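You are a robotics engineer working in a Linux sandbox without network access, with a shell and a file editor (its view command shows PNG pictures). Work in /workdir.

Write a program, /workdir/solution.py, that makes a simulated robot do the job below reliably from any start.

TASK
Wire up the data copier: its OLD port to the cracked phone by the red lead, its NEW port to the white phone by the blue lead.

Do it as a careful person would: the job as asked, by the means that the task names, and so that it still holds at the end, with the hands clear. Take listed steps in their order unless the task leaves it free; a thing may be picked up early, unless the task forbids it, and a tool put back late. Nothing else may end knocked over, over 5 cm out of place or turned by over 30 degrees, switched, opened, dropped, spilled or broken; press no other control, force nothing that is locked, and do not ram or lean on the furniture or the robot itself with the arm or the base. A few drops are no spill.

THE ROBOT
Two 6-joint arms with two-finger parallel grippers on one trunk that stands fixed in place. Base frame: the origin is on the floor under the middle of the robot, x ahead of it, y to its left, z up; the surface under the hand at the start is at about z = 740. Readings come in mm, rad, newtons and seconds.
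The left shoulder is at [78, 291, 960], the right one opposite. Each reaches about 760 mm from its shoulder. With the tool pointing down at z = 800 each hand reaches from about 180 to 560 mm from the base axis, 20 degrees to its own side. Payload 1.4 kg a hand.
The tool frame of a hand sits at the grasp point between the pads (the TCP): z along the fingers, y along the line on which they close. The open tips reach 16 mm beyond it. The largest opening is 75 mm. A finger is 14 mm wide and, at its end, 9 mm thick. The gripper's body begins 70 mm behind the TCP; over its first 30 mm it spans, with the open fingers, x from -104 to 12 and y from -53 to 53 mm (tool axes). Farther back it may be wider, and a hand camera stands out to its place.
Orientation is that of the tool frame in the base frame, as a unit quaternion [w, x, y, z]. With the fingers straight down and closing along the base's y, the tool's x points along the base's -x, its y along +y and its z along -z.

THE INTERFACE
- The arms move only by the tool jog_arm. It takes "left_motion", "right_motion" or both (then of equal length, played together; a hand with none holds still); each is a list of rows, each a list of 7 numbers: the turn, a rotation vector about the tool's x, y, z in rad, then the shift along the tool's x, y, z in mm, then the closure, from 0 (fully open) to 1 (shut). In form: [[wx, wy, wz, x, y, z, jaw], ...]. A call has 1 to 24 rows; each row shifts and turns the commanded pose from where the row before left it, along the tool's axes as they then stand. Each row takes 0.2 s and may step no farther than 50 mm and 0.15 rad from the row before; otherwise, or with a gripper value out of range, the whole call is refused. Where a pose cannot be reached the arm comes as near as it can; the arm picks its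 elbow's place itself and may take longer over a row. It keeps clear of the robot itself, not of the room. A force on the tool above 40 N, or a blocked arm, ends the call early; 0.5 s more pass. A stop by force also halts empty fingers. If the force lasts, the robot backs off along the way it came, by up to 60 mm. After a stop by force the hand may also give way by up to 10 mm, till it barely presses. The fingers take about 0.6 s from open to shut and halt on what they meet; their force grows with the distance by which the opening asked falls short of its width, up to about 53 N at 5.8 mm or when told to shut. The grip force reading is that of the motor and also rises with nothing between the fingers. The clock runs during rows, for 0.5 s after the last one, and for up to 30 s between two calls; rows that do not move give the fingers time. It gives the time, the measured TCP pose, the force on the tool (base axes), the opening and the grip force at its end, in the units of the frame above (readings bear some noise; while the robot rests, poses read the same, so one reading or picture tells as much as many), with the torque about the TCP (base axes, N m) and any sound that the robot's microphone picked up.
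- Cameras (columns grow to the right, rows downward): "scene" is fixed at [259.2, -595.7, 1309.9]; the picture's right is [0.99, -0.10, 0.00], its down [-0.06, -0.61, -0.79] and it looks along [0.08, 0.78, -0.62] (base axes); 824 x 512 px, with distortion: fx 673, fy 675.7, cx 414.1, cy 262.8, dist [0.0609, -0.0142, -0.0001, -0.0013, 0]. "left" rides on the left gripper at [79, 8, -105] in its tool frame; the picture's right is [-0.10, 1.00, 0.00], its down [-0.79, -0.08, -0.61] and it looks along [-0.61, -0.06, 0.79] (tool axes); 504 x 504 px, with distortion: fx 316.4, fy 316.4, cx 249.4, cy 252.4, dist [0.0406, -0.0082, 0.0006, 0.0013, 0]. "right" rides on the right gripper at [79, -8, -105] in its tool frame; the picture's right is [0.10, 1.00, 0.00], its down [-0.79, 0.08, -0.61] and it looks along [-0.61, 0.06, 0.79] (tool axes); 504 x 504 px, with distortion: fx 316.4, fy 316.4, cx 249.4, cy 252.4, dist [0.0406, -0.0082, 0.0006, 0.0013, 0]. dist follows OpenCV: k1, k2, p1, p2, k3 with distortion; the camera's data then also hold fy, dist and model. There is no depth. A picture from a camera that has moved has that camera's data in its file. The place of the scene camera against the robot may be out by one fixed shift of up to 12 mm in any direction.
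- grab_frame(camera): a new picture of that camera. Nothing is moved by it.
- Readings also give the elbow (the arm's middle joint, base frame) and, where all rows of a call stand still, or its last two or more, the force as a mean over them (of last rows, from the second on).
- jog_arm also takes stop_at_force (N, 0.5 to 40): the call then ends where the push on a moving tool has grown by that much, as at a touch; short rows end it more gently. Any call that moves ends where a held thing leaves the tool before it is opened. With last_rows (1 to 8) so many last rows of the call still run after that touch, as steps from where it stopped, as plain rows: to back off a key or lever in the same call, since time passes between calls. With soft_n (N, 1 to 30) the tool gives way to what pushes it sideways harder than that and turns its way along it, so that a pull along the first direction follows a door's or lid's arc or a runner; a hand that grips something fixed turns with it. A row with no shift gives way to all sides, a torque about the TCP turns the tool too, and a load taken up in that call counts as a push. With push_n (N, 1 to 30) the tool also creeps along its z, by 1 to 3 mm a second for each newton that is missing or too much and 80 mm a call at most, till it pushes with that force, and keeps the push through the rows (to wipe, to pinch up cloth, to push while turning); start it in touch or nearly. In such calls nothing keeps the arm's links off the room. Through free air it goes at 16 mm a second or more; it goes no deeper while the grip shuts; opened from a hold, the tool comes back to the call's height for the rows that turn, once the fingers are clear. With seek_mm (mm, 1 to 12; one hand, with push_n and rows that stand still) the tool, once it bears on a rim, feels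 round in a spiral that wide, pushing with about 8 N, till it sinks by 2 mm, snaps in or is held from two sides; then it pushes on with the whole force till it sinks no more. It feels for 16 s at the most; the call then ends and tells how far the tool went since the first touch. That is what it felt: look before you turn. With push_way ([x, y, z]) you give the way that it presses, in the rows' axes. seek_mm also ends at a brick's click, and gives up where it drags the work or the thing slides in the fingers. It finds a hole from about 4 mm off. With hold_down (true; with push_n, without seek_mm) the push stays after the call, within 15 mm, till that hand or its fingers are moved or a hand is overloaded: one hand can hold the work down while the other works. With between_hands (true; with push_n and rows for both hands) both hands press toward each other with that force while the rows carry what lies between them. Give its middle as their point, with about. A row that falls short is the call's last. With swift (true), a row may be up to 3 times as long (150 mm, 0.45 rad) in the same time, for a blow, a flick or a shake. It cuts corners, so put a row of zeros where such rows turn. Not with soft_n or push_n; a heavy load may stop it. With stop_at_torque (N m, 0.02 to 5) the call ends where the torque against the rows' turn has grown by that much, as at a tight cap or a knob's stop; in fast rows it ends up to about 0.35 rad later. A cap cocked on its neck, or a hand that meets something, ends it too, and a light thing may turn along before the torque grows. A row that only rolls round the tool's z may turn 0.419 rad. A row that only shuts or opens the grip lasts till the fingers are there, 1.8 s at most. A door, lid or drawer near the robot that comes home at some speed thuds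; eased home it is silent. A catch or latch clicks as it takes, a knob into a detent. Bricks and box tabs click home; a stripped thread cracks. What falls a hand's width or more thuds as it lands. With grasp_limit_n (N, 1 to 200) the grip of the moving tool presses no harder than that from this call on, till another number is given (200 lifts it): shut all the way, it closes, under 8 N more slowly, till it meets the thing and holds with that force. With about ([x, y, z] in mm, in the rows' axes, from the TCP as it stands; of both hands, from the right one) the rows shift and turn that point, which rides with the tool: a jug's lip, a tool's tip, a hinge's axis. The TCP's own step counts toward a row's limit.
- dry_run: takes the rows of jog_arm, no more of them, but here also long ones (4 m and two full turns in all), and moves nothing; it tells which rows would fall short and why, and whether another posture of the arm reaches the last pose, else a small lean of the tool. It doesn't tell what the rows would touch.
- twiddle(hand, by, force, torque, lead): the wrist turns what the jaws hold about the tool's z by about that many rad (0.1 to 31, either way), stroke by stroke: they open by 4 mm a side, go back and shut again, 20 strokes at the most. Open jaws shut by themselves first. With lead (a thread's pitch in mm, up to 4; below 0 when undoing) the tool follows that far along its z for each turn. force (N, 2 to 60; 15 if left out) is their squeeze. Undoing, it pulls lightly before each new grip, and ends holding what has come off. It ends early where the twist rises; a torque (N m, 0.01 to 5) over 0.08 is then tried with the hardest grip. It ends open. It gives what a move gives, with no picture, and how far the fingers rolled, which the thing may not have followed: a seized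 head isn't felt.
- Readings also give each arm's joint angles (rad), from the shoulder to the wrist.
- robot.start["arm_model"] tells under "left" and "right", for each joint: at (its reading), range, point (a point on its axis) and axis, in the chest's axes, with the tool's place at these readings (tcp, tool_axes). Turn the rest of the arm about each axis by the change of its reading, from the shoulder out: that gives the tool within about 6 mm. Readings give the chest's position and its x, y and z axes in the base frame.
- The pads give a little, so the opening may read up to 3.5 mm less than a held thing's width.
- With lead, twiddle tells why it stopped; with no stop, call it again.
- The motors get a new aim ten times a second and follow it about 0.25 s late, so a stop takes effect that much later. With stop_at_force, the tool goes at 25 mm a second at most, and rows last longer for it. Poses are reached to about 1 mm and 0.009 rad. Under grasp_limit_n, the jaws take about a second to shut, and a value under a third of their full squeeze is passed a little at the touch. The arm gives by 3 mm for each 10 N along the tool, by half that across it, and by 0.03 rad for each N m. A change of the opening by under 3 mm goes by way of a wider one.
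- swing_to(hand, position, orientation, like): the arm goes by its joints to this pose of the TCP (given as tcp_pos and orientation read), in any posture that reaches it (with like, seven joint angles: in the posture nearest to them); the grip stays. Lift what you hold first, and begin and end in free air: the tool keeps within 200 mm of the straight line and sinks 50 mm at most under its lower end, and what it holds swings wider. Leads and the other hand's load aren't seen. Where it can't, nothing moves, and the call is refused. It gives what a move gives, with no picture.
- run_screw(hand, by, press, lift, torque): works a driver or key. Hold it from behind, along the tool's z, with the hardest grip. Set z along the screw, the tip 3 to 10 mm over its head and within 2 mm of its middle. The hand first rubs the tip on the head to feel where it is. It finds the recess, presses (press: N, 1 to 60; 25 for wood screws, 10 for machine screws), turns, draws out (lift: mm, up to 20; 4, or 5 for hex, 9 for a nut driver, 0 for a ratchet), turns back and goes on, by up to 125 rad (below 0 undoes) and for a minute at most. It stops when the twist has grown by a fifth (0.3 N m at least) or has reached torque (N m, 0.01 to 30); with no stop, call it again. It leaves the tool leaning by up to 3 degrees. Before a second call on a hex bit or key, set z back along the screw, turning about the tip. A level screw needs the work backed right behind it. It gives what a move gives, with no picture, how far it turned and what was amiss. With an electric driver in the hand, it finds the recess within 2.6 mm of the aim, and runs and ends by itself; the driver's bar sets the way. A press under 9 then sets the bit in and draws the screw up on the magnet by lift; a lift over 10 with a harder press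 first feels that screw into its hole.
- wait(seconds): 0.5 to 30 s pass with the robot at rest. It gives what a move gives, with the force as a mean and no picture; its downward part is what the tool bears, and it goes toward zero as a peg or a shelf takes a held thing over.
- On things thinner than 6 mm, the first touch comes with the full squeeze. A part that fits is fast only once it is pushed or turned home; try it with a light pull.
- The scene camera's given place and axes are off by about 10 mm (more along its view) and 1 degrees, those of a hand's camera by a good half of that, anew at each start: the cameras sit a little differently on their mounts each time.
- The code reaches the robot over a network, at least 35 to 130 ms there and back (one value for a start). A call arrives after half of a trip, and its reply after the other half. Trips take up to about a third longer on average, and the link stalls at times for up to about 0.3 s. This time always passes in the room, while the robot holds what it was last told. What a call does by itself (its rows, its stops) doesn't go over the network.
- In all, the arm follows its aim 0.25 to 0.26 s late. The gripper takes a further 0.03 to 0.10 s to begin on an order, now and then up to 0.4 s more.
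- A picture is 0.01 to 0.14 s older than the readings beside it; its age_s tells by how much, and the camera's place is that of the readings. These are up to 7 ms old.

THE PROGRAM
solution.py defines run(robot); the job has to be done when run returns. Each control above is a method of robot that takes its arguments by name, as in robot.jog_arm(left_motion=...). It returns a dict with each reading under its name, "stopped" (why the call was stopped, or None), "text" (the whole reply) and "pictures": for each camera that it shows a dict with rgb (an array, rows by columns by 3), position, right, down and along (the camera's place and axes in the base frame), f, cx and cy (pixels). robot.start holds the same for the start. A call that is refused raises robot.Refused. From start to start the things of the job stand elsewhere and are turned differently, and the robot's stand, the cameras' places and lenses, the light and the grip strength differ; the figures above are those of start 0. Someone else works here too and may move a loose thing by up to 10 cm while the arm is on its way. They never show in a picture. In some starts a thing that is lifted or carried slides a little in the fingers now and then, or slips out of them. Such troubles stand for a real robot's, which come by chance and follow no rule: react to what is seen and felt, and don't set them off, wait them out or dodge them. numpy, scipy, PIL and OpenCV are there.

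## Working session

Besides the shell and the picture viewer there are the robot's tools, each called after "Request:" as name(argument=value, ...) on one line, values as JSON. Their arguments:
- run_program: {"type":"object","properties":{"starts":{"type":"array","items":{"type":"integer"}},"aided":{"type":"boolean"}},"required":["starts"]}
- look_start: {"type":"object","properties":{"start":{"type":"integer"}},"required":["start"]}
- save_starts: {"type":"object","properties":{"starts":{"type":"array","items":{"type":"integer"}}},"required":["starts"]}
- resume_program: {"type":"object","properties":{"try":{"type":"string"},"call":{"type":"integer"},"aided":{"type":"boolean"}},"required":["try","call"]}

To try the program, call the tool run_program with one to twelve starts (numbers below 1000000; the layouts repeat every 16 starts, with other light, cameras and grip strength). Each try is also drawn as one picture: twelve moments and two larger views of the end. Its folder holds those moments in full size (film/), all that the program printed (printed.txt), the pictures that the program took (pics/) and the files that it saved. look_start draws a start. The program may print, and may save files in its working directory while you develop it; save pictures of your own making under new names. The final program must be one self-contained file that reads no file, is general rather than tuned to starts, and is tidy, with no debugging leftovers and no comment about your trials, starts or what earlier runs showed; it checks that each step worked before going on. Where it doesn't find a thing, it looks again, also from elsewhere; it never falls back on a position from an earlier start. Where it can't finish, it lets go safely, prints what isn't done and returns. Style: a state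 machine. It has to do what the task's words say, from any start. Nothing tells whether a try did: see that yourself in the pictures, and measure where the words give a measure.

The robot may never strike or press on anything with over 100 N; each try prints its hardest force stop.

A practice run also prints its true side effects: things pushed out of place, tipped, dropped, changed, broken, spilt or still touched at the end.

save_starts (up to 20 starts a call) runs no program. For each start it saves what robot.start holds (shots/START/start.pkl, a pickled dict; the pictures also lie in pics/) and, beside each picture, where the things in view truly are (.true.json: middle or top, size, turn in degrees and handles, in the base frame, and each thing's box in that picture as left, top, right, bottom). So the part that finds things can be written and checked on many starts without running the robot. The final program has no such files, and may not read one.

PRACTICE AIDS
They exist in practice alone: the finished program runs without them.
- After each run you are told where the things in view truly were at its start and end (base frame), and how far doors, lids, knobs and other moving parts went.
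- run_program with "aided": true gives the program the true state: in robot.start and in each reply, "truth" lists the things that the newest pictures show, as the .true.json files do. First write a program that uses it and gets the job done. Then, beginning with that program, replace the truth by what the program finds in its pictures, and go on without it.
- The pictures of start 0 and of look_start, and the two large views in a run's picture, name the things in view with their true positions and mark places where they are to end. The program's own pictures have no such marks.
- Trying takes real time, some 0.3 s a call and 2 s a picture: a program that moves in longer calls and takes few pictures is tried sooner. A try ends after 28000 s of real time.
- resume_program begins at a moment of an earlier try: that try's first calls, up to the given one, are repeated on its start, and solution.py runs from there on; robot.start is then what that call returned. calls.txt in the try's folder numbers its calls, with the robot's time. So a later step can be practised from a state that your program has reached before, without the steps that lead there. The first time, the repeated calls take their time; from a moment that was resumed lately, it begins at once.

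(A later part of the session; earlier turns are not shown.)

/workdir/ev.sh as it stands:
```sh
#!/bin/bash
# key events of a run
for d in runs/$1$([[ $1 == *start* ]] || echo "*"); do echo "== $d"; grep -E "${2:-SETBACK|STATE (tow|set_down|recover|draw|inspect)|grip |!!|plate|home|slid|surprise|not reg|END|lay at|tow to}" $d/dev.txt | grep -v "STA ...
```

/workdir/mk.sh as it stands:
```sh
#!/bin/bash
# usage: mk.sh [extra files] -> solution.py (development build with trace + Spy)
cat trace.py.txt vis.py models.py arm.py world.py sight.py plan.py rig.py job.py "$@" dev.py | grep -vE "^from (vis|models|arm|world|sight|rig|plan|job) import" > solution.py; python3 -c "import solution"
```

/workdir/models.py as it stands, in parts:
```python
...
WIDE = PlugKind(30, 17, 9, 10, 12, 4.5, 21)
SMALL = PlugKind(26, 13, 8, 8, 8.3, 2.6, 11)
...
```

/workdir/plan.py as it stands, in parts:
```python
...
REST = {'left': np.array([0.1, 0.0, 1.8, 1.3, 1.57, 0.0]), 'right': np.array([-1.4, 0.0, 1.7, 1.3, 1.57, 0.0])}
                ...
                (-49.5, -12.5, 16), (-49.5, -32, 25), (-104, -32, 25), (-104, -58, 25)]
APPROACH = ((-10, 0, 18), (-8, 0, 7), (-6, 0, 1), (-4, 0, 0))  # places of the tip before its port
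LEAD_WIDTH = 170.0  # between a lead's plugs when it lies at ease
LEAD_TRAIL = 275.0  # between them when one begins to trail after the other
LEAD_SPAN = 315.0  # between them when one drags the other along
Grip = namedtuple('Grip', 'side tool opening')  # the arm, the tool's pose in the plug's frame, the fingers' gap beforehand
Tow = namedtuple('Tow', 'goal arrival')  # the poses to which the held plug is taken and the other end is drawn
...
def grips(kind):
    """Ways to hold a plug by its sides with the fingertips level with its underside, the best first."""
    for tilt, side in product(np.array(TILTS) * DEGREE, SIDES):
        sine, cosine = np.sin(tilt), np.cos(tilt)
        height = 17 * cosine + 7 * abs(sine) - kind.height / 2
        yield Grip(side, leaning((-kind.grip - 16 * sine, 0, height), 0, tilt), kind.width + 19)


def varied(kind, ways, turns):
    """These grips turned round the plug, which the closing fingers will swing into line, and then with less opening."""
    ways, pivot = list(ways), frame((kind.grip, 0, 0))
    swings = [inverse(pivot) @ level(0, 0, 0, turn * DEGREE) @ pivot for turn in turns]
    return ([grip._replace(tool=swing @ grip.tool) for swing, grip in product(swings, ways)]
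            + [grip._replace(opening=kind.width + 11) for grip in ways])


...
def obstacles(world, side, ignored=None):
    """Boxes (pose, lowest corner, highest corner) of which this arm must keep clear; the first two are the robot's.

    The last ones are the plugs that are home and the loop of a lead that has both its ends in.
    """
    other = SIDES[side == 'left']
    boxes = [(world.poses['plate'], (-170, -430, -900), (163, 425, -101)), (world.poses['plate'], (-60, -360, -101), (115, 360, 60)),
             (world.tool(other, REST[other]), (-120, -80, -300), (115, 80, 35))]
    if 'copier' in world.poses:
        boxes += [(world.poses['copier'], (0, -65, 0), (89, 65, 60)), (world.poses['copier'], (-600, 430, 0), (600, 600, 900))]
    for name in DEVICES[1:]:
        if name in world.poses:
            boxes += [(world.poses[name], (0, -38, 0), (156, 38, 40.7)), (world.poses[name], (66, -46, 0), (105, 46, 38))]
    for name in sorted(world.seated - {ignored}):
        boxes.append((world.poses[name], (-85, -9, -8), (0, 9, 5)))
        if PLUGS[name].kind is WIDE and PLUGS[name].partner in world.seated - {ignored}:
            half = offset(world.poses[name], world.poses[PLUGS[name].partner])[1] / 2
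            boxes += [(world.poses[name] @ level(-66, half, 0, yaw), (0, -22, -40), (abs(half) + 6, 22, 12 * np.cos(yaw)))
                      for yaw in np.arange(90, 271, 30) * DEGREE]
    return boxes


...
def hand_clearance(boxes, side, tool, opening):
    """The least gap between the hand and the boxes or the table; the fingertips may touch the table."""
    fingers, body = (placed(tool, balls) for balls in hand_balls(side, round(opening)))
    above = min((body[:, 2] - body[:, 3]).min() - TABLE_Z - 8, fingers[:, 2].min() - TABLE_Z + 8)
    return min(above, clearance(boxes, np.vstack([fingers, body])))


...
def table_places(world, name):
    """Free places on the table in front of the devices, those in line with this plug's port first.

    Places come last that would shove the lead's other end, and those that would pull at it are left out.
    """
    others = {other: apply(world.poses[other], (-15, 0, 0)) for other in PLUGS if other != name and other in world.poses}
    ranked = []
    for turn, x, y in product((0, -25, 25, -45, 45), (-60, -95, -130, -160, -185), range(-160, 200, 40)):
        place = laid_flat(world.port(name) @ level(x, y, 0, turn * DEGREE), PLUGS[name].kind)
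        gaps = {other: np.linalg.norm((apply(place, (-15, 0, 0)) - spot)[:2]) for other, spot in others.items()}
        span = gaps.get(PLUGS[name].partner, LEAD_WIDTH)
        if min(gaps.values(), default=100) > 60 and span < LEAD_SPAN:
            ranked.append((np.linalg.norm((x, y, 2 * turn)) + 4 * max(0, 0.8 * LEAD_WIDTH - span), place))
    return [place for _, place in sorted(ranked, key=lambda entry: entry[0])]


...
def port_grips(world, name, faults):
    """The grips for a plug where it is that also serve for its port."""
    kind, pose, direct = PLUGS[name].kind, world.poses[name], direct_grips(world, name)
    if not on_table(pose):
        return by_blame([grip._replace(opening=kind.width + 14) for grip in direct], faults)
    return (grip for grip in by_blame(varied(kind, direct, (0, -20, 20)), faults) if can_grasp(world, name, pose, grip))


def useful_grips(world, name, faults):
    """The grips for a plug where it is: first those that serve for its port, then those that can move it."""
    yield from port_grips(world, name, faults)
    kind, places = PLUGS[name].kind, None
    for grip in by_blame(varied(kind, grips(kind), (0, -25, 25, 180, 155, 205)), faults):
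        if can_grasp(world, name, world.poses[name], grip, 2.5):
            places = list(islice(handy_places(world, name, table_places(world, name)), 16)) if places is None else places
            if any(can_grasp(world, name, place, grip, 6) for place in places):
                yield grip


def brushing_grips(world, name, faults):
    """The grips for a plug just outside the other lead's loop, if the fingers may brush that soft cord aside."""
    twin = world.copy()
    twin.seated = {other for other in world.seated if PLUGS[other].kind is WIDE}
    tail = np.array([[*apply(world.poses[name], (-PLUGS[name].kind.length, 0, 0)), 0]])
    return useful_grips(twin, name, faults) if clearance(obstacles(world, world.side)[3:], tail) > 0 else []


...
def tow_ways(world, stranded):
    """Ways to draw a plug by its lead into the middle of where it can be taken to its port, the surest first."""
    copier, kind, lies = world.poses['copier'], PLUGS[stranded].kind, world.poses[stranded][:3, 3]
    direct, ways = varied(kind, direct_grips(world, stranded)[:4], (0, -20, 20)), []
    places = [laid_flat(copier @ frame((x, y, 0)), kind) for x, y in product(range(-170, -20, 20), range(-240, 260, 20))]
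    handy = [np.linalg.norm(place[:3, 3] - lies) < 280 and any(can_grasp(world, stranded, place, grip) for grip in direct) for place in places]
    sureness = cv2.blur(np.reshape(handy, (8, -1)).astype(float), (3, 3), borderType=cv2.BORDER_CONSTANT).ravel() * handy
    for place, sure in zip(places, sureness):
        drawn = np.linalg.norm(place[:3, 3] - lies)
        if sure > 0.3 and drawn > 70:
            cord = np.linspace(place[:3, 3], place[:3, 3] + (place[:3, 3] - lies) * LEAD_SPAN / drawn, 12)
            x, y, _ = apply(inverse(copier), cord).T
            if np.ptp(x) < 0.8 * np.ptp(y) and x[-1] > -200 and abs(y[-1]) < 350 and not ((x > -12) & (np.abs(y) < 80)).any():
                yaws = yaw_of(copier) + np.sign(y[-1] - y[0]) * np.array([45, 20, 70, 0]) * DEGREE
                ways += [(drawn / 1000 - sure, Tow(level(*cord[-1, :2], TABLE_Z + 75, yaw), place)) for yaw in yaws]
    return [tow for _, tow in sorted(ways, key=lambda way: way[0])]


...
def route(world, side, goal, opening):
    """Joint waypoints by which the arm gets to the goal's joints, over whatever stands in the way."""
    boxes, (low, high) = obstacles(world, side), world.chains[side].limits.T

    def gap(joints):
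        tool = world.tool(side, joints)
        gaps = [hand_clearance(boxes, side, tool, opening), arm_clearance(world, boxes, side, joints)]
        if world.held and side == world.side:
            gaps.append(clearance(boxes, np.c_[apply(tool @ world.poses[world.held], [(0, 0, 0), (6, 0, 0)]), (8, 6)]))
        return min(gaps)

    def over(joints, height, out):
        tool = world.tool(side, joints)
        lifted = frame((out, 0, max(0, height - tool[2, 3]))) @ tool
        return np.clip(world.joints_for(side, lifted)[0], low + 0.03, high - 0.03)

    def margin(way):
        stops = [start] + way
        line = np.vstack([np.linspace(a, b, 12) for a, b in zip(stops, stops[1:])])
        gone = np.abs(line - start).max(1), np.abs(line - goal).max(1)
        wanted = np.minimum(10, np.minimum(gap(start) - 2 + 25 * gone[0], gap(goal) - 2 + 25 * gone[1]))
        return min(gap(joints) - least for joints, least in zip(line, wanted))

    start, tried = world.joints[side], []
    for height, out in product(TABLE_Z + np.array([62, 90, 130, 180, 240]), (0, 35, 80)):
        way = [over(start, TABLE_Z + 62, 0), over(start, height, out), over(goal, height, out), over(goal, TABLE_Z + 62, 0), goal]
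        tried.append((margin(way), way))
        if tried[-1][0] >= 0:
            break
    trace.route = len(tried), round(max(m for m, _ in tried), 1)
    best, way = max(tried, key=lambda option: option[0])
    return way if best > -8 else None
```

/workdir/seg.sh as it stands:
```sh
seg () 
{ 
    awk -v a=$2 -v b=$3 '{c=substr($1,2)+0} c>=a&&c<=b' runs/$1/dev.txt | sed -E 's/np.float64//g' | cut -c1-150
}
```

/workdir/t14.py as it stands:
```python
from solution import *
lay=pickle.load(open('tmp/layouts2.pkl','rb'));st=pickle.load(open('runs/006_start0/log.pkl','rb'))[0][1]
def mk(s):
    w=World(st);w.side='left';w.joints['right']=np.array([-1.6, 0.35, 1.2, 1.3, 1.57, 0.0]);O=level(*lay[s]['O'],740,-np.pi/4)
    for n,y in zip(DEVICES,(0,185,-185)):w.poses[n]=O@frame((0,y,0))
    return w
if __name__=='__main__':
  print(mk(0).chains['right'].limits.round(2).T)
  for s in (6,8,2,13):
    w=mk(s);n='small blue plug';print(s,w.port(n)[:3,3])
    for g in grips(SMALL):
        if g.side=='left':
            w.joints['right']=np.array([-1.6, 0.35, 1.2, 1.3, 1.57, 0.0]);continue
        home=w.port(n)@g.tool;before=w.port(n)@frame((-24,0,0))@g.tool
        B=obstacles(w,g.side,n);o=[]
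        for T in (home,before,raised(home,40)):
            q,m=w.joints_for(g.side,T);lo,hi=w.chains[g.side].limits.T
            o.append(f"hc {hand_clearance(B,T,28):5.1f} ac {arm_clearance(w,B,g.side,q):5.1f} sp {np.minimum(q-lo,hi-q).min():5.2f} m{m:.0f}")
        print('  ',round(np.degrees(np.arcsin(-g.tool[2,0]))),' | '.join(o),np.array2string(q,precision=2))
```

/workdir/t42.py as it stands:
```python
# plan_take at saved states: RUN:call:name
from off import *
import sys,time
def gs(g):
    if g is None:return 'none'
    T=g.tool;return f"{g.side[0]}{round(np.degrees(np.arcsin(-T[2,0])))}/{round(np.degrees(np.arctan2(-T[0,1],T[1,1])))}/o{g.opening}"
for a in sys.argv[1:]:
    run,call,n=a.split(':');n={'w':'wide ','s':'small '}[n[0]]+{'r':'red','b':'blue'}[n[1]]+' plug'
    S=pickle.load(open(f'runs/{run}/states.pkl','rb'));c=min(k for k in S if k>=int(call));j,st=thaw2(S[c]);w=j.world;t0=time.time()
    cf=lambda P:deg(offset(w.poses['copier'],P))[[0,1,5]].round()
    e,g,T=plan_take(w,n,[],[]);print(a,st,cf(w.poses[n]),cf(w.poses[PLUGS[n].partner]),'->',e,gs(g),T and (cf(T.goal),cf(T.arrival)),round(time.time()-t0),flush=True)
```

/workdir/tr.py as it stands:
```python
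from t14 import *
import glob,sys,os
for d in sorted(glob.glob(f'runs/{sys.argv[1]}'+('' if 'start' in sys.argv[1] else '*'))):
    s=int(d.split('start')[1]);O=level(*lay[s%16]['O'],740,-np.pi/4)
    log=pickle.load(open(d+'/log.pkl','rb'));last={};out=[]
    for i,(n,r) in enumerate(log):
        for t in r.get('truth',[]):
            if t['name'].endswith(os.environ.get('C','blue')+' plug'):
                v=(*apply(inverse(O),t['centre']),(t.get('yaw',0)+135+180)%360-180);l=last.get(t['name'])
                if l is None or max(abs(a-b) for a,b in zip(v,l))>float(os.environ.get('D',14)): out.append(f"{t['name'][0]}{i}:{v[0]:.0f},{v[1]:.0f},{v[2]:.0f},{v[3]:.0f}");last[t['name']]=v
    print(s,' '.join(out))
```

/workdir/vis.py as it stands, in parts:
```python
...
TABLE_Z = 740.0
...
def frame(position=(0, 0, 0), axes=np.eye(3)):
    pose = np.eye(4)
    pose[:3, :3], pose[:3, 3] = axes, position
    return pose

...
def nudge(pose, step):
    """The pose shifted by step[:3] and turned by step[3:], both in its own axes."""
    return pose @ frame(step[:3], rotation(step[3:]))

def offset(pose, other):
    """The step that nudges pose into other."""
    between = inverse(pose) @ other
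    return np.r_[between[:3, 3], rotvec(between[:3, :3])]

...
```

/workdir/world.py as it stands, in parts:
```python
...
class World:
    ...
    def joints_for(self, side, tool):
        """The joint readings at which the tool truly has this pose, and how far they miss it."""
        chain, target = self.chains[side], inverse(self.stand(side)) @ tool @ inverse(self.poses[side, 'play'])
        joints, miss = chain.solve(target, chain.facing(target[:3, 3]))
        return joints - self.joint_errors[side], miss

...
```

```bash
cd /workdir; python3 - <<'E'
def sub(s,a,b):
    assert s.count(a)==1,(s.count(a),a)
    return s.replace(a,b)
p=open('plan.py').read()
p=sub(p,"""LEAD_SPAN = 315.0  # between them when one drags the other along
""","""LEAD_SPAN = {SMALL: 298.0, WIDE: 335.0}  # between them when one of this kind is dragged along
TURNS = (0, -15, 15, -27, 27)  # degrees by which the open fingers may stand askew to a plug
""")
p=sub(p,"span < LEAD_SPAN:","span < LEAD_SPAN[SMALL]:")
p=sub(p,"* LEAD_SPAN / drawn","* LEAD_SPAN[kind] / drawn")
p=sub(p,"varied(kind, direct, (0, -20, 20))","varied(kind, direct, TURNS)")
p=sub(p,"varied(kind, grips(kind), (0, -25, 25, 180, 155, 205))","varied(kind, grips(kind), (*TURNS, 180, 155, 205))")
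p=sub(p,"""        boxes += [(world.poses['copier'], (0, -65, 0), (89, 65, 60)), (world.poses['copier'], (-600, 430, 0), (600, 600, 900))]
""","""        boxes += [(world.poses['copier'], low, high) for low, high in [((0, -65, 0), (89, 65, 60)), *OUT_OF_BOUNDS]]
""")
p=sub(p,"""APPROACH = (""","""# The wall beside the devices and the neighbouring work behind them, in the copier's frame.
OUT_OF_BOUNDS = [((-600, 430, 0), (600, 600, 900)), ((270, -800, 0), (600, -350, 270))]
APPROACH = (""")
a=p.index('    def over(joints');b=p.index('    def margin(')
p=p[:a]+'''    def stop_at(tool):
        return np.clip(world.joints_for(side, tool)[0], low + 0.03, high - 0.03)

    def over(joints, height, out):
        tool = world.tool(side, joints)
        return frame((out, 0, max(0, TABLE_Z + height - tool[2, 3]))) @ tool

'''+p[b:]
p=sub(p,"""    for height, out in product(TABLE_Z + np.array([62, 90, 130, 180, 240]), (0, 35, 80)):
        way = [over(start, TABLE_Z + 62, 0), over(start, height, out), over(goal, height, out), over(goal, TABLE_Z + 62, 0), goal]
""","""    for height, out in sorted(product((62, 90, 130, 180, 240), (0, 35, 80)), key=lambda detour: detour[0] + 2 * detour[1]):
        first, last = over(start, height, out), over(goal, height, out)
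        line = [nudge(first, share * offset(first, last)) for share in np.linspace(0, 1, 5 if carrying else 2)]
        way = [stop_at(tool) for tool in (over(start, 62, 0), *line, over(goal, 62, 0))] + [goal]
""")
p=sub(p,"""        if world.held and side == world.side:
""","""        if carrying:
""")
p=sub(p,'''    """Joint waypoints by which the arm gets to the goal's joints, over whatever stands in the way."""
    boxes, (low, high) = obstacles(world, side), world.chains[side].limits.T
''','''    """Joint waypoints by which the arm gets to the goal's joints, over whatever stands in the way.

    A plug is carried along a straight line, so that its cord does not sweep the table.
    """
    boxes, (low, high) = obstacles(world, side), world.chains[side].limits.T
    carrying = world.held and side == world.side
''')
p=sub(p,"[3:], tail)","[3:], tail)")
open('plan.py','w').write(p)
E
./mk.sh; export OMP_NUM_THREADS=1 OPENBLAS_NUM_THREADS=1; python3 - <<'E'
from t14 import *
for s in range(16):
    w=mk(s);B=obstacles(w,'right')[5:6];q=REST['right'];print(s,round(hand_clearance(B,'right',w.tool('right',q),75)),end='; ')
E
python3 t42.py 025_start6:131:sb 025_start8:137:sb 024_start5:131:sb 024_start15:126:sb 023_start2:119:sb 024_start4:159:sb 025_start6:103:sb 025_start8:91:sb
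```

```text
0 77; 1 122; 2 78; 3 121; 4 77; 5 77; 6 122; 7 169; 8 77; 9 122; 10 77; 11 77; 12 77; 13 77; 14 80; 15 78; 025_start6:131:sb grasp [-105.  -31.   26.] [-159.   89.   -0.] -> small blue plug r4/-15/o32 (array([ 120., -316.,  -45.]), array([-70., -40.,   0.])) 13
025_start8:137:sb grasp [-63. -98.   4.] [-161.   98.   21.] -> small blue plug r4/-15/o32 (array([ 115., -319.,  -45.]), array([-70., -40.,   0.])) 12
024_start5:131:sb grasp [ -78. -102.   12.] [-161.   50.    4.] -> small blue plug r15/-15/o32 (array([  87., -291.,  -45.]), array([-110.,  -20.,    0.])) 14
024_start15:126:sb grasp [ -66. -100.   32.] [-125.   46.   21.] -> small blue plug l8/-15/o32 None 7
023_start2:119:sb grasp [-142.  -44.    2.] [-164.  127.   -1.] -> small blue plug r4/0/o32 (array([  94., -332.,  -45.]), array([-70., -40.,   0.])) 10
024_start4:159:sb grasp [ -62. -140.    0.] [-151.   65.   20.] -> small blue plug r4/-15/o32 (array([  77., -330.,  -45.]), array([-90., -40.,   0.])) 13
025_start6:103:sb grasp [ -64. -166.   17.] [-81. -17.  -1.] -> wide blue plug r28/0/o36 (array([-178.,  205.,   45.]), array([-90., -80.,   0.])) 12
025_start8:91:sb grasp [ -56. -181.   39.] [-126.  -49.   20.] -> wide blue plug l-8/-15/o36 (array([-121.,  194.,   45.]), array([ -70., -100.,    0.])) 29
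```

Request:
run_program(starts=[6,8,5], aided=true)

```text
start 6: the program ran to its end; ended at 689 s after 368 calls; force stops 0; side effects: none; picture: runs/026_start6/film.png
truly, at the start (base frame, mm): red data lead middle [395.0, -7.0, 742.0]; wide red plug middle [407.0, -122.0, 744.0], turned -122.0 degrees; small red plug middle [507.0, -3.0, 744.0], turned -140.0 degrees; blue data lead middle [180.0, -188.0, 742.0]; wide blue plug middle [296.0, -177.0, 744.0], turned -136.0 degrees; small blue plug middle [200.0, -299.0, 744.0], turned -118.0 degrees
truly, at the end (base frame, mm): red data lead middle [382.0, -85.0, 762.0]; wide red plug middle [387.0, -200.0, 779.0], turned -135.0 degrees; small red plug middle [495.0, -92.0, 774.0], turned -135.0 degrees; blue data lead middle [226.0, -241.0, 762.0]; wide blue plug middle [341.0, -245.0, 779.0], turned -135.0 degrees; small blue plug middle [233.0, -354.0, 773.0], turned -135.0 degrees; mailer left back ear middle [97.0, -529.0, 741.0], turned to 0.0 degrees (shut 90.0, open 0.0); mailer left lid wing middle [154.0, -598.0, 741.0], turned to 0.0 degrees (shut 90.0, open 0.0); mailer left outer wall middle [43.0, -459.0, 741.0], turned to -0.0 degrees (shut 90.0, open 0.0); mailer back wall middle [13.0, -615.0, 741.0], turned to -0.0 degrees (shut 90.0, open 0.0); mailer lid middle [75.0, -676.0, 741.0], turned to -0.0 degrees (shut 90.0, open 0.0); mailer middle [-50.0, -552.0, 741.0], turned -135.0 degrees; mailer tuck flap middle [134.0, -736.0, 741.0], turned to -0.0 degrees (shut 90.0, open 0.0); mailer right back ear middle [-73.0, -698.0, 741.0], turned to 0.0 degrees (shut 90.0, open 0.0); mailer right lid wing middle [-3.0, -755.0, 741.0], turned to 0.0 degrees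 (shut 90.0, open 0.0); mailer right outer wall middle [-142.0, -644.0, 741.0], turned to -0.0 degrees (shut 90.0, open 0.0)
truly, parts that move: mailer left inner wall turns from 90 (shut) to 0 (open) degrees: 0 at the start, 0 to 0 on the way, 0 at the end; mailer left lid wing turns from 90 (shut) to 0 (open) degrees: 0 at the start, 0 to 0 on the way, 0 at the end; mailer left back ear turns from 90 (shut) to 0 (open) degrees: 0 at the start, 0 to 0 on the way, 0 at the end; mailer left outer wall turns from 90 (shut) to 0 (open) degrees: -0 at the start, -0 to -0 on the way, -0 at the end; mailer lid turns from 90 (shut) to 0 (open) degrees: -0 at the start, -0 to -0 on the way, -0 at the end; mailer tuck flap turns from 90 (shut) to 0 (open) degrees: -0 at the start, -0 to -0 on the way, -0 at the end; mailer back wall turns from 90 (shut) to 0 (open) degrees: -0 at the start, -0 to -0 on the way, -0 at the end; mailer right back ear turns from 90 (shut) to 0 (open) degrees: 0 at the start, 0 to 0 on the way, 0 at the end
small red plug: the tip did not find the port
small red plug: the tip did not find the port
small red plug: the tip did not find the port
All four plugs are home.

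start 8: the program ran to its end; ended at 560 s after 279 calls; force stops 0; side effects: none; picture: runs/026_start8/film.png
truly, at the start (base frame, mm): red data lead middle [464.0, 76.0, 742.0]; wide red plug middle [434.0, -36.0, 744.0], turned -143.0 degrees; small red plug middle [570.0, 39.0, 744.0], turned -161.0 degrees; blue data lead middle [135.0, -154.0, 742.0]; wide blue plug middle [238.0, -101.0, 744.0], turned -115.0 degrees; small blue plug middle [194.0, -250.0, 744.0], turned -97.0 degrees; mailer left inner wall middle [93.0, -338.0, 741.0], turned to 0.0 degrees (shut 90.0, open 0.0); mailer left back ear middle [97.0, -458.0, 741.0], turned to 0.0 degrees (shut 90.0, open 0.0)
truly, at the end (base frame, mm): red data lead middle [382.0, -14.0, 762.0]; wide red plug middle [387.0, -129.0, 779.0], turned -135.0 degrees; small red plug middle [495.0, -21.0, 774.0], turned -135.0 degrees; blue data lead middle [226.0, -170.0, 763.0]; wide blue plug middle [341.0, -175.0, 779.0], turned -135.0 degrees; small blue plug middle [234.0, -283.0, 774.0], turned -135.0 degrees; mailer lid middle [75.0, -606.0, 741.0], turned to -0.0 degrees (shut 90.0, open 0.0); mailer left lid wing middle [154.0, -527.0, 741.0], turned to 0.0 degrees (shut 90.0, open 0.0); mailer back wall middle [13.0, -544.0, 741.0], turned to -0.0 degrees (shut 90.0, open 0.0); mailer tuck flap middle [134.0, -665.0, 741.0], turned to -0.0 degrees (shut 90.0, open 0.0); mailer left back ear middle [97.0, -458.0, 741.0], turned to 0.0 degrees (shut 90.0, open 0.0); mailer right lid wing middle [-3.0, -684.0, 741.0], turned to 0.0 degrees (shut 90.0, open 0.0); mailer middle [-50.0, -481.0, 741.0], turned -135.0 degrees; mailer leaflet middle [208.0, -809.0, 873.0],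 turned -135.0 degrees; mailer right back ear middle [-73.0, -628.0, 741.0], turned to 0.0 degrees (shut 90.0, open 0.0); mailer left outer wall middle [43.0, -388.0, 741.0], turned to -0.0 degrees (shut 90.0, open 0.0)
truly, parts that move: mailer left inner wall turns from 90 (shut) to 0 (open) degrees: 0 at the start, 0 to 0 on the way, 0 at the end; mailer left back ear turns from 90 (shut) to 0 (open) degrees: 0 at the start, 0 to 0 on the way, 0 at the end; mailer left lid wing turns from 90 (shut) to 0 (open) degrees: 0 at the start, 0 to 0 on the way, 0 at the end; mailer tuck flap turns from 90 (shut) to 0 (open) degrees: -0 at the start, -0 to -0 on the way, -0 at the end; mailer lid turns from 90 (shut) to 0 (open) degrees: -0 at the start, -0 to -0 on the way, -0 at the end; mailer back wall turns from 90 (shut) to 0 (open) degrees: -0 at the start, -0 to -0 on the way, -0 at the end; mailer right lid wing turns from 90 (shut) to 0 (open) degrees: 0 at the start, 0 to 0 on the way, 0 at the end; mailer right back ear turns from 90 (shut) to 0 (open) degrees: 0 at the start, 0 to 0 on the way, 0 at the end
small red plug: the plug is not seen in the fingers
All four plugs are home.

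start 5: the program ran to its end; ended at 533 s after 295 calls; force stops 0; side effects: none; picture: runs/026_start5/film.png
truly, at the start (base frame, mm): red data lead middle [446.0, 129.0, 742.0]; wide red plug middle [385.0, 30.0, 744.0], turned -160.0 degrees; small red plug middle [536.0, 62.0, 744.0], turned -178.0 degrees; blue data lead middle [264.0, -54.0, 742.0]; wide blue plug middle [357.0, -122.0, 744.0], turned -178.0 degrees; small blue plug middle [204.0, -149.0, 744.0], turned -160.0 degrees; mailer left inner wall middle [129.0, -303.0, 741.0], turned to 0.0 degrees (shut 90.0, open 0.0); mailer left back ear middle [133.0, -423.0, 741.0], turned to 0.0 degrees (shut 90.0, open 0.0)
truly, at the end (base frame, mm): red data lead middle [417.0, 21.0, 763.0]; wide red plug middle [422.0, -94.0, 779.0], turned -135.0 degrees; small red plug middle [531.0, 14.0, 774.0], turned -135.0 degrees; blue data lead middle [261.0, -135.0, 758.0]; wide blue plug middle [377.0, -139.0, 778.0], turned -135.0 degrees; small blue plug middle [269.0, -248.0, 773.0], turned -134.0 degrees; mailer lid middle [111.0, -570.0, 741.0], turned to -0.0 degrees (shut 90.0, open 0.0); mailer back wall middle [49.0, -509.0, 741.0], turned to -0.0 degrees (shut 90.0, open 0.0); mailer tuck flap middle [170.0, -630.0, 741.0], turned to -0.0 degrees (shut 90.0, open 0.0); mailer right lid wing middle [32.0, -649.0, 741.0], turned to 0.0 degrees (shut 90.0, open 0.0); mailer left lid wing middle [189.0, -492.0, 741.0], turned to 0.0 degrees (shut 90.0, open 0.0); mailer right back ear middle [-37.0, -592.0, 741.0], turned to 0.0 degrees (shut 90.0, open 0.0); mailer leaflet middle [243.0, -773.0, 873.0], turned -135.0 degrees; mailer left back ear middle [133.0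, -423.0, 741.0], turned to 0.0 degrees (shut 90.0, open 0.0); mailer right outer wall middle [-107.0, -538.0, 741.0], turned to -0.0 degrees (shut 90.0, open 0.0); mailer right wall top middle [-132.0, -563.0, 741.0], turned to 0.0 degrees (shut 90.0, open 0.0)
truly, parts that move: mailer left inner wall turns from 90 (shut) to 0 (open) degrees: 0 at the start, 0 to 0 on the way, 0 at the end; mailer left back ear turns from 90 (shut) to 0 (open) degrees: 0 at the start, 0 to 0 on the way, 0 at the end; mailer left lid wing turns from 90 (shut) to 0 (open) degrees: 0 at the start, 0 to 0 on the way, 0 at the end; mailer back wall turns from 90 (shut) to 0 (open) degrees: -0 at the start, -0 to -0 on the way, -0 at the end; mailer right outer wall turns from 90 (shut) to 0 (open) degrees: -0 at the start, -0 to -0 on the way, -0 at the end; mailer front wall turns from 90 (shut) to 0 (open) degrees: 0 at the start, 0 to 0 on the way, 0 at the end; mailer right wall top turns from 90 (shut) to 0 (open) degrees: 0 at the start, 0 to 0 on the way, 0 at the end; mailer right inner wall turns from 90 (shut) to 0 (open) degrees: 0 at the start, 0 to 0 on the way, 0 at the end
small blue plug: the tip did not find the port
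All four plugs are home.
```

```bash
cd /workdir; export OMP_NUM_THREADS=1 OPENBLAS_NUM_THREADS=1; ./ev.sh 026 "SETBACK|grip |slid|lay at|tow to|END|stopped|blocked" | cut -c1-110; python3 tr.py 026
```

```text
== runs/026_start5
c9 p4   grip wide red plug left tilt 34 turn 0 open 36 tow False [-116.   87.  -35.  215.]
c47 p21   grip small red plug left tilt 28 turn 0 open 32 tow False [-27. 215.   0.  32.]
c87 p40   grip wide blue plug left tilt 34 turn 15 open 36 tow True [ -30.  -45. -117. -168.]
c98 p45   tow to [  21.7  176.3   75.   -90.1 -100.     4. ]
c101 p46   lay at [-160.    48.     4.5    0.     0.     0. ]
c112 p50   grip small blue plug right tilt 15 turn -15 open 32 tow True [ -78. -114. -155.   49.]
c126 p56   tow to [  74.2 -299.5   75.  -110.2  -19.8    4.5]
c170 p78 SETBACK the tip did not find the port
c232 p108   grip wide blue plug right tilt 40 turn 15 open 36 tow False [ -87.    7.   -1. -185.]
c255 p119   slid [ 0.8 -0.6  2.4 -0.   0.1  0. ]
c295 p138 END t 533.4 cpu 203.85
== runs/026_start6
c9 p4   grip wide red plug left tilt 34 turn 0 open 36 tow False [-42. 105. -55. 255.]
c51 p23   grip small red plug left tilt 28 turn 0 open 32 tow False [-52. 255.  -0.  32.]
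c86 p40 SETBACK the tip did not find the port
c121 p57 SETBACK the tip did not find the port
c162 p77 SETBACK the tip did not find the port
c167 p79   lay at [-61.  185.2   4.   -0.    0.    0.2]
c176 p82   grip small red plug right tilt 28 turn 0 open 32 tow False [-57. 185.  -0.  32.]
c224 p104   grip wide blue plug right tilt 28 turn 0 open 36 tow True [ -81.  -17.  -63. -166.]
c235 p109   tow to [-178.   204.5   75.   -89.8  -80.2    4. ]
c238 p110   lay at [-160.    88.     4.5   -0.     0.    -0. ]
c249 p114   grip small blue plug right tilt 4 turn -27 open 32 tow True [-117.  -54. -161.   88.]
c260 p119   slid [ 1.9  0.1  1.9  0.  -0.1 -0.2]
c260 p119   tow to [ 123.3 -313.4   75.   -70.1  -39.9    4.5]
c316 p146   grip wide blue plug left tilt 40 turn 0 open 28 tow False [ -44.   -6.   -1. -185.]
c368 p169 END t 689.4 cpu 268.52
== runs/026_start8
c9 p4   grip wide red plug left tilt 34 turn 0 open 36 tow False [-33. 130.   8. 275.]
c59 p27   grip small red plug left tilt 28 turn 0 open 24 tow False [  1. 255.   0.  32.]
c80 p37 SETBACK the plug is not seen in the fingers
c80 p37   lay at [-59.8 185.6   4.    0.    0.   -0.1]
c82 p38   slid [ 3.   0.2  3.5  0.  -0.6 -0. ]
c89 p40   grip small red plug left tilt 34 turn 0 open 32 tow False [-55. 185.  -0.  32.]
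c141 p65   grip wide blue plug left tilt -8 turn -15 open 36 tow True [-126.  -49.  -56. -181.]
c152 p70   tow to [-121.   193.6   75.   -70.  -100.     4. ]
c154 p71   lay at [-185.    48.     4.5   -0.     0.   -45. ]
c165 p75   grip small blue plug right tilt 4 turn -27 open 32 tow True [-127.  -38. -177.   59.]
c181 p82   tow to [ 108.5 -330.1   75.   -89.8  -60.1    4.5]
c229 p105   grip wide blue plug left tilt 34 turn 0 open 36 tow False [ -46.  -14.   -1. -185.]
c279 p128 END t 560.2 cpu 242.25
5 w0:-41,-35,4,-43 s0:-130,-162,4,-25 w97:-41,-35,22,-30 w99:16,163,112,57 s99:-89,-124,6,-77 w100:15,165,78,58 s100:-84,-125,5,-62 w102:-169,52,23,0 s102:-89,-119,4,2 w106:-171,46,5,-1 s125:-88,-116,32,-7 w127:-106,-9,4,95 s127:66,-290,75,-60 w129:-100,1,4,24 s129:-26,-186,50,0 s133:-26,-184,33,0 s173:-55,-199,27,2 s175:-35,-187,48,1 s180:-25,-186,33,0 w242:-99,10,34,36 w244:-31,-33,56,1 w248:-25,-35,37,1
6 w0:-94,-15,4,-1 s0:-76,-169,4,17 w234:-94,-17,30,-1 w236:-186,194,104,44 s236:-128,-62,6,-26 w237:-186,194,75,44 w239:-176,90,24,0 s239:-129,-57,4,15 w243:-174,89,5,0 s258:-128,-55,4,-11 s259:-128,-57,30,-11 w261:-109,47,5,92 s261:53,-242,66,-57 w262:-61,-20,6,95 s262:113,-304,73,-72 w264:-57,-7,4,8 s264:-30,-184,49,-1 s268:-26,-185,33,0 w329:-60,-5,29,6 w331:-34,-28,63,1 w335:-31,-33,34,0 w349:-14,-31,39,0
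8 w0:-139,-53,4,20 s0:-65,-189,4,38 w150:-138,-54,5,5 w151:-135,-50,29,5 w153:-122,183,81,29 s153:-107,-80,5,-32 w155:-190,63,32,-44 s155:-132,-44,4,7 w157:-191,61,12,-45 w161:-189,66,4,-27 s179:-140,-39,4,-12 s180:-142,-39,30,-12 w182:-117,43,4,89 s182:35,-251,66,-57 w183:-64,-31,5,91 s183:95,-319,73,-72 w185:-60,-16,4,4 s185:-28,-183,52,-1 s189:-27,-186,34,0 w242:-62,-14,22,3 w244:-33,-29,57,0 w248:-31,-33,40,0 w262:-14,-32,38,0
```

```bash
cd /workdir; . seg.sh; seg 026_start6 56 122 | grep -v STATE | cut -c1-120; seg 026_start8 74 90 | grep -v STATE | cut -c1-130
```

```text
c57 p26   miss [ 0.   0.  10.7] (6, 232, 0.91) 0.9
c57 p26     small red plug [506.2  -5.5 743.6] [-20.1  -2.   -0.3] (505.0, -11.0, 744.0, -20.0, 90)
c59 p27   miss [-2.   0.7  0.2] (6, 219, 0.9) 0.9
c59 p27     small red plug [506.1  -5.2 743.6] [-19.8  -2.1  -0.4] (505.0, -11.0, 744.0, -20.0, 90)
c61 p28   miss [-1.9  0.7  0.2] (6, 219, 0.89) 0.9
c61 p28     small red plug [506.2  -5.2 743.6] [-19.9  -2.2  -0.4] (505.0, -11.0, 744.0, -20.0, 90)
c62 p28   width 11.6
c64 p29    tip [-40.8  72.  -16.9  -0.3   0.2  24.7] H [-9.4 18.9] 27.7 0.9 0.81 F [ 0.  0. -1.] 90
c65 p29 travel left (1, (2.0)) err [ 1.1  1.1  4.4 -0.1 -0.2  0.1]
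c66 p30    tip [-9.2  4.6 15.   0.1 -0.3  0.3] H [-9.3 18.8] 27.7 0.88 0.88 F [-2.  0.  0.] 90
c68 p31    tip [-8.6 -2.   2.1  0.   0.3 -0.1] H [-9.4 18.9] 27.7 0.91 0.81 F [ 1. -0. -1.] 90
c70 p32    tip [-3.9 -1.7  4.9  0.  -0.5 -0.1] H [-9.3 18.7] 27.7 0.87 0.8 F [ 7.  0. -1.] 91
c72 p33    tip [-5.1 -2.   0.3 -0.1 -0.  -0.1] H [-9.4 18.9] 27.7 0.89 0.82 F [-2.  1.  1.] 90
c74 p34    tip [-2.1 -1.9  0.7 -0.1  0.6 -0.2] H [-9.4 18.9] 27.7 0.85 0.86 F [-7. -0.  1.] 90
c76 p35    tip [-2.2 -1.7  0.6 -0.4  0.9 -0.4] H [-9.4 18.8] 27.7 0.87 0.86 F [-4.  0.  2.] 89
c78 p36    tip [-1.4 -0.6  0.8 -0.7  0.7 -0.4] H [-9.5 18.9] 27.7 0.85 0.88 F [-2. -1.  3.] 93
c79 p36   rock 7 1 [ 0.   6.  -2.6]
c80 p37    tip [-0.4 -0.1  1.5 -1.1 -0.  -0.6] H [-9.3 18.2] 27.6 0.84 0.69 F [2. 0. 0.] 93
c82 p38    tip [-0.4 -0.1  1.5 -1.1  0.1 -0.7] H [-9.3 18.2] 27.6 0.84 0.69 F [-13.  -1.   2.] 93
c84 p39    tip [-0.3 -0.2  1.5 -1.1  0.3 -0.6] H [-9.3 18.2] 27.6 0.84 0.69 F [-12.  -2.   4.] 93
c86 p40    tip [-0.3 -0.1  1.4 -1.1  0.3 -0.7] H [-9.3 18.2] 27.6 0.84 0.69 F [-11.  -2.   4.] 93
c86 p40 SETBACK the tip did not find the port
c88 p41    tip [-0.4 -0.1  1.4 -0.8 -1.4 -0.3] H [-9.2 18.2] 27.6 0.84 0.69 F [ 5. -1.  0.] 95
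c90 p42    tip [-42.2  -0.8 -21.8  -0.5   8.9   0.3] H [-9.1 19.7] 27.9 0.92 0.64 F [-3.  0.  1.] 85
c92 p42 travel left (1, (2.0)) err [ 1.3 -2.   0.5 -0.   0.7  0.1]
c93 p43    tip [-12.4  -1.   15.3   0.1   0.6   0. ] H [-9.7 18.4] 27.7 0.9 0.63 F [ 1.  0. -2.] 93
c95 p44    tip [-8.2 -1.  16.3  0.1 -0.1 -0. ] H [-9.7 18.4] 27.7 0.9 0.61 F [-2.  1.  1.] 94
c97 p45    tip [-5.4 -1.5  1.1  0.  -0.1 -0.1] H [-9.7 18.4] 27.7 0.87 0.56 F [-4. -0.  1.] 94
c99 p46    tip [-3.5 -1.1 -2.1 -0.   0.2 -0.1] H [-10.   18.5] 27.8 0.87 0.65 F [-3. -1.  1.] 93
c101 p47    tip [-1.6 -1.  -1.4 -0.2  0.4 -0. ] H [-10.   18.5] 27.8 0.86 0.61 F [ 4.  1. -0.] 93
c103 p48    tip [-2.  -0.8 -0.8 -0.2  0.6  0. ] H [-10.   18.5] 27.8 0.88 0.59 F [-10.  -1.  -1.] 93
c104 p48   rock 7 2 [0.  2.  2.8]
c105 p49    tip [-0.7 -0.6 -1.3 -0.6  0.5 -0.4] H [-9.  19.8] 27.9 0.86 0.64 F [ 6.  0. -0.] 96
c107 p50    tip [-0.9 -0.5 -1.2 -0.6  0.6 -0.3] H [-9.  19.8] 27.9 0.8 0.62 F [-2.  1. -2.] 96
c108 p50   rock 7 1 [0.  3.2 5.5]
c109 p51    tip [-0.3 -0.5 -1.2 -0.5  0.3 -0.3] H [-9.  19.8] 27.9 0.83 0.64 F [ 4.  1. -2.] 96
c111 p52    tip [-0.4 -0.5 -1.1 -0.4  0.4 -0.3] H [-9.  19.8] 27.9 0.85 0.64 F [-4. -0. -3.] 96
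c112 p52   rock 7 2 [0.  4.1 7.8]
c113 p53    tip [-0.2 -0.4 -1.1 -1.   0.5 -0.6] H [-9.  19.8] 27.9 0.83 0.64 F [-0.  0. -3.] 96
c115 p54    tip [-0.2 -0.4 -1.1 -1.   0.4 -0.5] H [-9.  19.8] 27.9 0.84 0.64 F [-1. -1. -3.] 96
c116 p54   rock 7 1 [ 0.   4.9 10. ]
c117 p55    tip [ 0.  -0.4 -1.1 -0.7  0.4 -0.5] H [-9.1 19.8] 27.9 0.83 0.64 F [ 5. -0. -3.] 96
c119 p56    tip [ 0.  -0.3 -1.1 -0.7  0.5 -0.5] H [-9.  19.8] 27.9 0.84 0.64 F [ 0. -0. -3.] 96
c120 p56   rock 7 2 [ 0.   5.7 12.2]
c121 p57    tip [ 0.1 -0.3 -1.1 -0.9  0.5 -0.7] H [-9.  19.8] 27.9 0.83 0.64 F [-4. -2. -3.] 96
c121 p57 SETBACK the tip did not find the port
c75 p35   surprise 4 (34, 272, 0.6) 0.61
c75 p35   surprise 3 (26, 272, 0.59) 0.61
c75 p35   surprise 10 (84, 272, 0.59) 0.61
c75 p35   miss [-2.2 -0.8  3.3] (84, 272, 0.59) 0.9
c75 p35     small red plug [541.7  27.1 743.5] [-25.8  -2.8   0.2] (542.0, 23.0, 744.0, -26.0, 90)
c77 p36   surprise 4 (34, 275, 0.6) 0.6
c77 p36   surprise 3 (26, 275, 0.6) 0.6
c77 p36   surprise 10 (85, 277, 0.61) 0.6
c77 p36   miss [-1.9 -0.9  3. ] (85, 277, 0.61) 0.9
c77 p36     small red plug [541.7  27.1 743.5] [-25.9  -2.6  -1.1] (542.0, 23.0, 744.0, -26.0, 90)
c78 p36   width 11.4
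c80 p37   surprise 4 (38, 322, 0.6) 0.5
c80 p37   surprise 3 (29, 324, 0.58) 0.5
c80 p37   surprise 10 (90, 322, 0.59) 0.5
c80 p37 not registered (90, 322, 0.59)
c80 p37 SETBACK the plug is not seen in the fingers
c80 p37   lay at [-59.8 185.6   4.    0.    0.   -0.1]
c81 p37 travel left (1, (0.6)) err [ 0.3  0.2 -0.5 -0.2 -0.2 -0.2]
c82 p38   slid [ 3.   0.2  3.5  0.  -0.6 -0. ]
c82 p38    tip [-49.2   3.   -5.9   0.1  -1.    0.5] H [-5.8 17.5] 29.4 0.94 0.84 F [ 1.  0. -0.] 92
c84 p39    tip [-52.7   1.  -22.8  -0.   -0.8   0.3] H [-5.9 17.4] 29.1 0.92 0.72 F [ 2.  1. -1.] 92
c88 p39 travel left (1, (22.6)) err [ 0.   0.3 -2.2  0.2  0.1 -0.1]
c89 p40  patch [253. 146.] [('small red plug', 0.9)]
c89 p40     small red plug [455.8  21.1 743.8] [-46.8  -1.    0. ] (457.0, 18.0, 744.0, -46.0, 90)
c89 p40   grip small red plug left tilt 34 turn 0 open 32 tow False [-55. 185.  -0.  32.]
c90 p40 travel left (1, (52.4)) err [-0.7  0.5 -1.7 -0.1 -0.1  0.2]
```

```bash
cd /workdir; . seg.sh; seg 026_start5 127 215 | grep -v STATE | cut -c1-120
```

```text
c127 p56 travel right (1, (2.0)) err [ 0.2  1.8 -1.4 -0.5  0.   0.2]
c128 p57    tip [  75.7 -120.7   43.2    0.1    0.1  -60.2] H [-13.1  16. ] 14.9 0.87 0.79 F [0. 0. 0.] 89
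c129 p57 travel right (2, (2.0)) err [-0.9  0.1  0.3  0.1 -0.2  0. ]
c130 p58    tip [-7.  -0.3 18.2  0.3 -0.1 -0.2] H [-13.2  16. ] 14.9 0.92 0.85 F [ 1. -0. -0.] 90
c132 p59    tip [-8.   0.7  7.7  0.2 -0.1 -0. ] H [-13.2  15.9] 14.9 0.9 0.86 F [1. 0. 0.] 90
c134 p60    tip [-7.6  1.6  0.8  0.1  0.  -0. ] H [-13.1  15.9] 14.9 0.91 0.86 F [-1.  0.  0.] 90
c136 p61    tip [-3.6 -0.4 -0.1  0.  -0.  -0.1] H [-13.2  16. ] 15.0 0.88 0.85 F [-1.  1.  0.] 90
c138 p62    tip [-0.8 -1.6 -1.  -0.  -0.1  0.3] H [-13.2  16.1] 14.9 0.89 0.8 F [-4. -1.  1.] 90
c140 p63    tip [-0.8 -1.8 -0.3 -0.7  0.5  0.4] H [-13.2  16.1] 15.0 0.89 0.83 F [-3. -1. -2.] 89
c142 p64    tip [-0.8 -1.6 -0.1 -1.   0.7  0.2] H [-13.1  16. ] 14.9 0.89 0.83 F [-2. -3. -0.] 89
c144 p65    tip [-0.6  0.5  1.7 -1.3  0.5  0.1] H [-13.1  15.4] 14.8 0.86 0.78 F [-2. -2.  0.] 91
c146 p66    tip [-0.6  0.7  1.6 -1.4  0.4  0.2] H [-13.1  15.4] 14.8 0.87 0.81 F [-4. -2.  7.] 92
c148 p67    tip [-0.6  0.7  1.6 -1.4  0.4  0.4] H [-13.1  15.4] 14.8 0.86 0.81 F [-4. -2. 10.] 92
c150 p68    tip [-0.5  0.7  1.3 -1.4  0.3  0.5] H [-13.2  15.3] 14.8 0.86 0.77 F [-5. -1. 14.] 93
c151 p68   rock 7 1 [ 0.   5.4 -6.1]
c152 p69    tip [ 1.5  0.8 -1.9 -1.2 -0.3  0.4] H [-13.   16.5] 15.0 0.82 0.62 F [-5. -2. 10.] 98
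c154 p70    tip [ 1.5  0.9 -1.9 -1.2 -0.3  0.3] H [-13.   16.6] 15.0 0.76 0.66 F [-4. -1.  4.] 97
c156 p71    tip [ 1.5  0.8 -1.7 -0.8 -0.2  0.2] H [-13.   16.5] 15.0 0.74 0.62 F [-2.  2. -3.] 97
c158 p72    tip [ 1.5  0.8 -1.7 -0.2  0.1 -0.1] H [-13.   16.5] 15.0 0.76 0.66 F [-1.  3. -8.] 97
c160 p73    tip [ 1.3  0.8 -1.5  0.1  0.4 -0.2] H [-13.   16.5] 15.0 0.75 0.66 F [  0.   4. -12.] 97
c162 p74    tip [ 0.8  0.5  2.   0.7  0.1 -0.2] H [-13.   15.5] 14.8 0.87 0.81 F [ -0.   4. -11.] 92
c164 p75    tip [ 0.9  0.5  1.7  0.8  0.2 -0.1] H [-12.9  15.5] 14.8 0.89 0.8 F [-2.  2. -2.] 92
c166 p76    tip [ 1.   0.5  1.7  0.9  0.2 -0.1] H [-13.   15.5] 14.8 0.88 0.8 F [-3.  3.  2.] 92
c168 p77    tip [0.9 0.4 1.7 0.9 0.2 0.2] H [-13.   15.5] 14.8 0.88 0.8 F [-5.  3.  6.] 92
c170 p78    tip [0.9 0.5 1.5 1.  0.1 0.2] H [-13.   15.4] 14.8 0.87 0.82 F [-4. -0. 11.] 92
c170 p78 SETBACK the tip did not find the port
c172 p79    tip [ 0.8  0.4  1.6  0.4 -1.1 -0.3] H [-13.   15.4] 14.8 0.89 0.81 F [1. 2. 1.] 94
c174 p80    tip [-36.3 -12.6  -6.2  -2.5   6.5   1.2] H [-13.   15.5] 14.9 0.85 0.72 F [ 1.  1. -1.] 86
c176 p80 travel right (1, (2.0)) err [ 3.4  0.1 -0.7 -0.4  0.1 -0.1]
c177 p81    tip [-14.8   0.2  17.4   0.3   0.1   0.3] H [-12.9  15.4] 14.8 0.93 0.81 F [ 1. -0.  0.] 92
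c179 p82    tip [-8.2 -0.2  6.6  0.2 -0.   0.1] H [-13.   15.4] 14.8 0.89 0.81 F [0. 1. 1.] 92
c181 p83    tip [-5.3 -0.1  1.4  0.2  0.1 -0.3] H [-13.   15.7] 14.9 0.9 0.74 F [-1. -1. -0.] 92
c183 p84    tip [-5.5 -2.2 -1.6 -0.6  0.4  0.2] H [-13.   15.4] 14.8 0.91 0.81 F [-1.  0. -1.] 92
c185 p85    tip [-0.8 -0.2 -1.6 -0.1 -0.4  0.3] H [-13.   15.7] 14.9 0.88 0.77 F [-4.  0. -1.] 93
c187 p86    tip [-0.7 -0.2  1.1 -0.2  0.   0.1] H [-13.1  15.2] 14.8 0.85 0.69 F [-1.  1. -7.] 95
c188 p86   rock 7 2 [0.  0.3 3. ]
c189 p87    tip [ 0.4 -0.3  0.9 -0.  -0.2 -0.1] H [-13.2  15.2] 14.8 0.88 0.68 F [-1.  1. -3.] 95
c191 p88    tip [ 0.2 -0.3  0.9  0.  -0.2 -0.1] H [-13.   15.1] 14.8 0.88 0.69 F [-2. -1. -0.] 95
c192 p88   rock 7 1 [0.  1.  1.3]
c193 p89    tip [ 1.  -0.2  0.8 -0.1 -0.3 -0.3] H [-13.   15.2] 14.8 0.87 0.74 F [-3. -0. -3.] 95
c195 p90    tip [ 1.1 -0.2 -0.6 -0.1 -0.1 -0.2] H [-12.9  16.6] 15.0 0.89 0.65 F [-3. -2.  2.] 95
c196 p90   rock 7 2 [ 0.   1.3 -0.3]
c197 p91    tip [ 1.1 -0.3  0.7 -0.1 -0.6 -0.5] H [-13.   15.2] 14.8 0.83 0.71 F [-2.  0. -0.] 95
c199 p92    tip [ 1.1 -0.2  0.7 -0.5 -0.4  0.2] H [-13.   15.2] 14.8 0.88 0.78 F [-4. -2.  3.] 95
c200 p92   rock 7 1 [ 0.   1.9 -1.8]
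c201 p93    tip [ 1.4 -0.2  0.7 -0.5 -0.5 -0.1] H [-13.   15.2] 14.8 0.84 0.74 F [-4. -2.  3.] 95
c203 p94    tip [ 1.4 -0.2  0.7 -0.5 -0.6 -0.1] H [-13.   15.2] 14.8 0.84 0.78 F [-4. -2.  8.] 95
c204 p94   rock 7 2 [ 0.   2.2 -3.2]
c205 p95    tip [ 1.6 -0.1  0.7 -0.7 -0.5  0. ] H [-12.9  15.2] 14.8 0.83 0.74 F [-2. -2.  7.] 95
c207 p96    tip [ 1.6 -0.1  0.6 -0.8 -0.6  0.1] H [-13.   15.2] 14.8 0.83 0.74 F [-3. -3. 10.] 95
c208 p96   rock 7 1 [ 0.   2.4 -4.6]
c209 p97    tip [ 1.9 -0.1  0.6 -1.1 -0.7  0.2] H [-13.   15.3] 14.8 0.83 0.68 F [-4.  0.  7.] 96
c211 p98    tip [ 2.  -0.   0.5 -1.1 -0.8  0.2] H [-13.   15.2] 14.8 0.8 0.71 F [-5. -2. 10.] 96
c212 p98   rock 7 2 [ 0.   2.6 -5.8]
c213 p99    tip [ 2.1  0.   0.4 -0.8 -0.5  0.2] H [-13.   15.2] 14.8 0.84 0.74 F [-5. -1. 12.] 96
c215 p100    tip [ 2.4  0.1 -1.  -0.8 -0.3  0.2] H [-12.8  16.6] 15.0 0.83 0.66 F [-4. -2. 12.] 96
```

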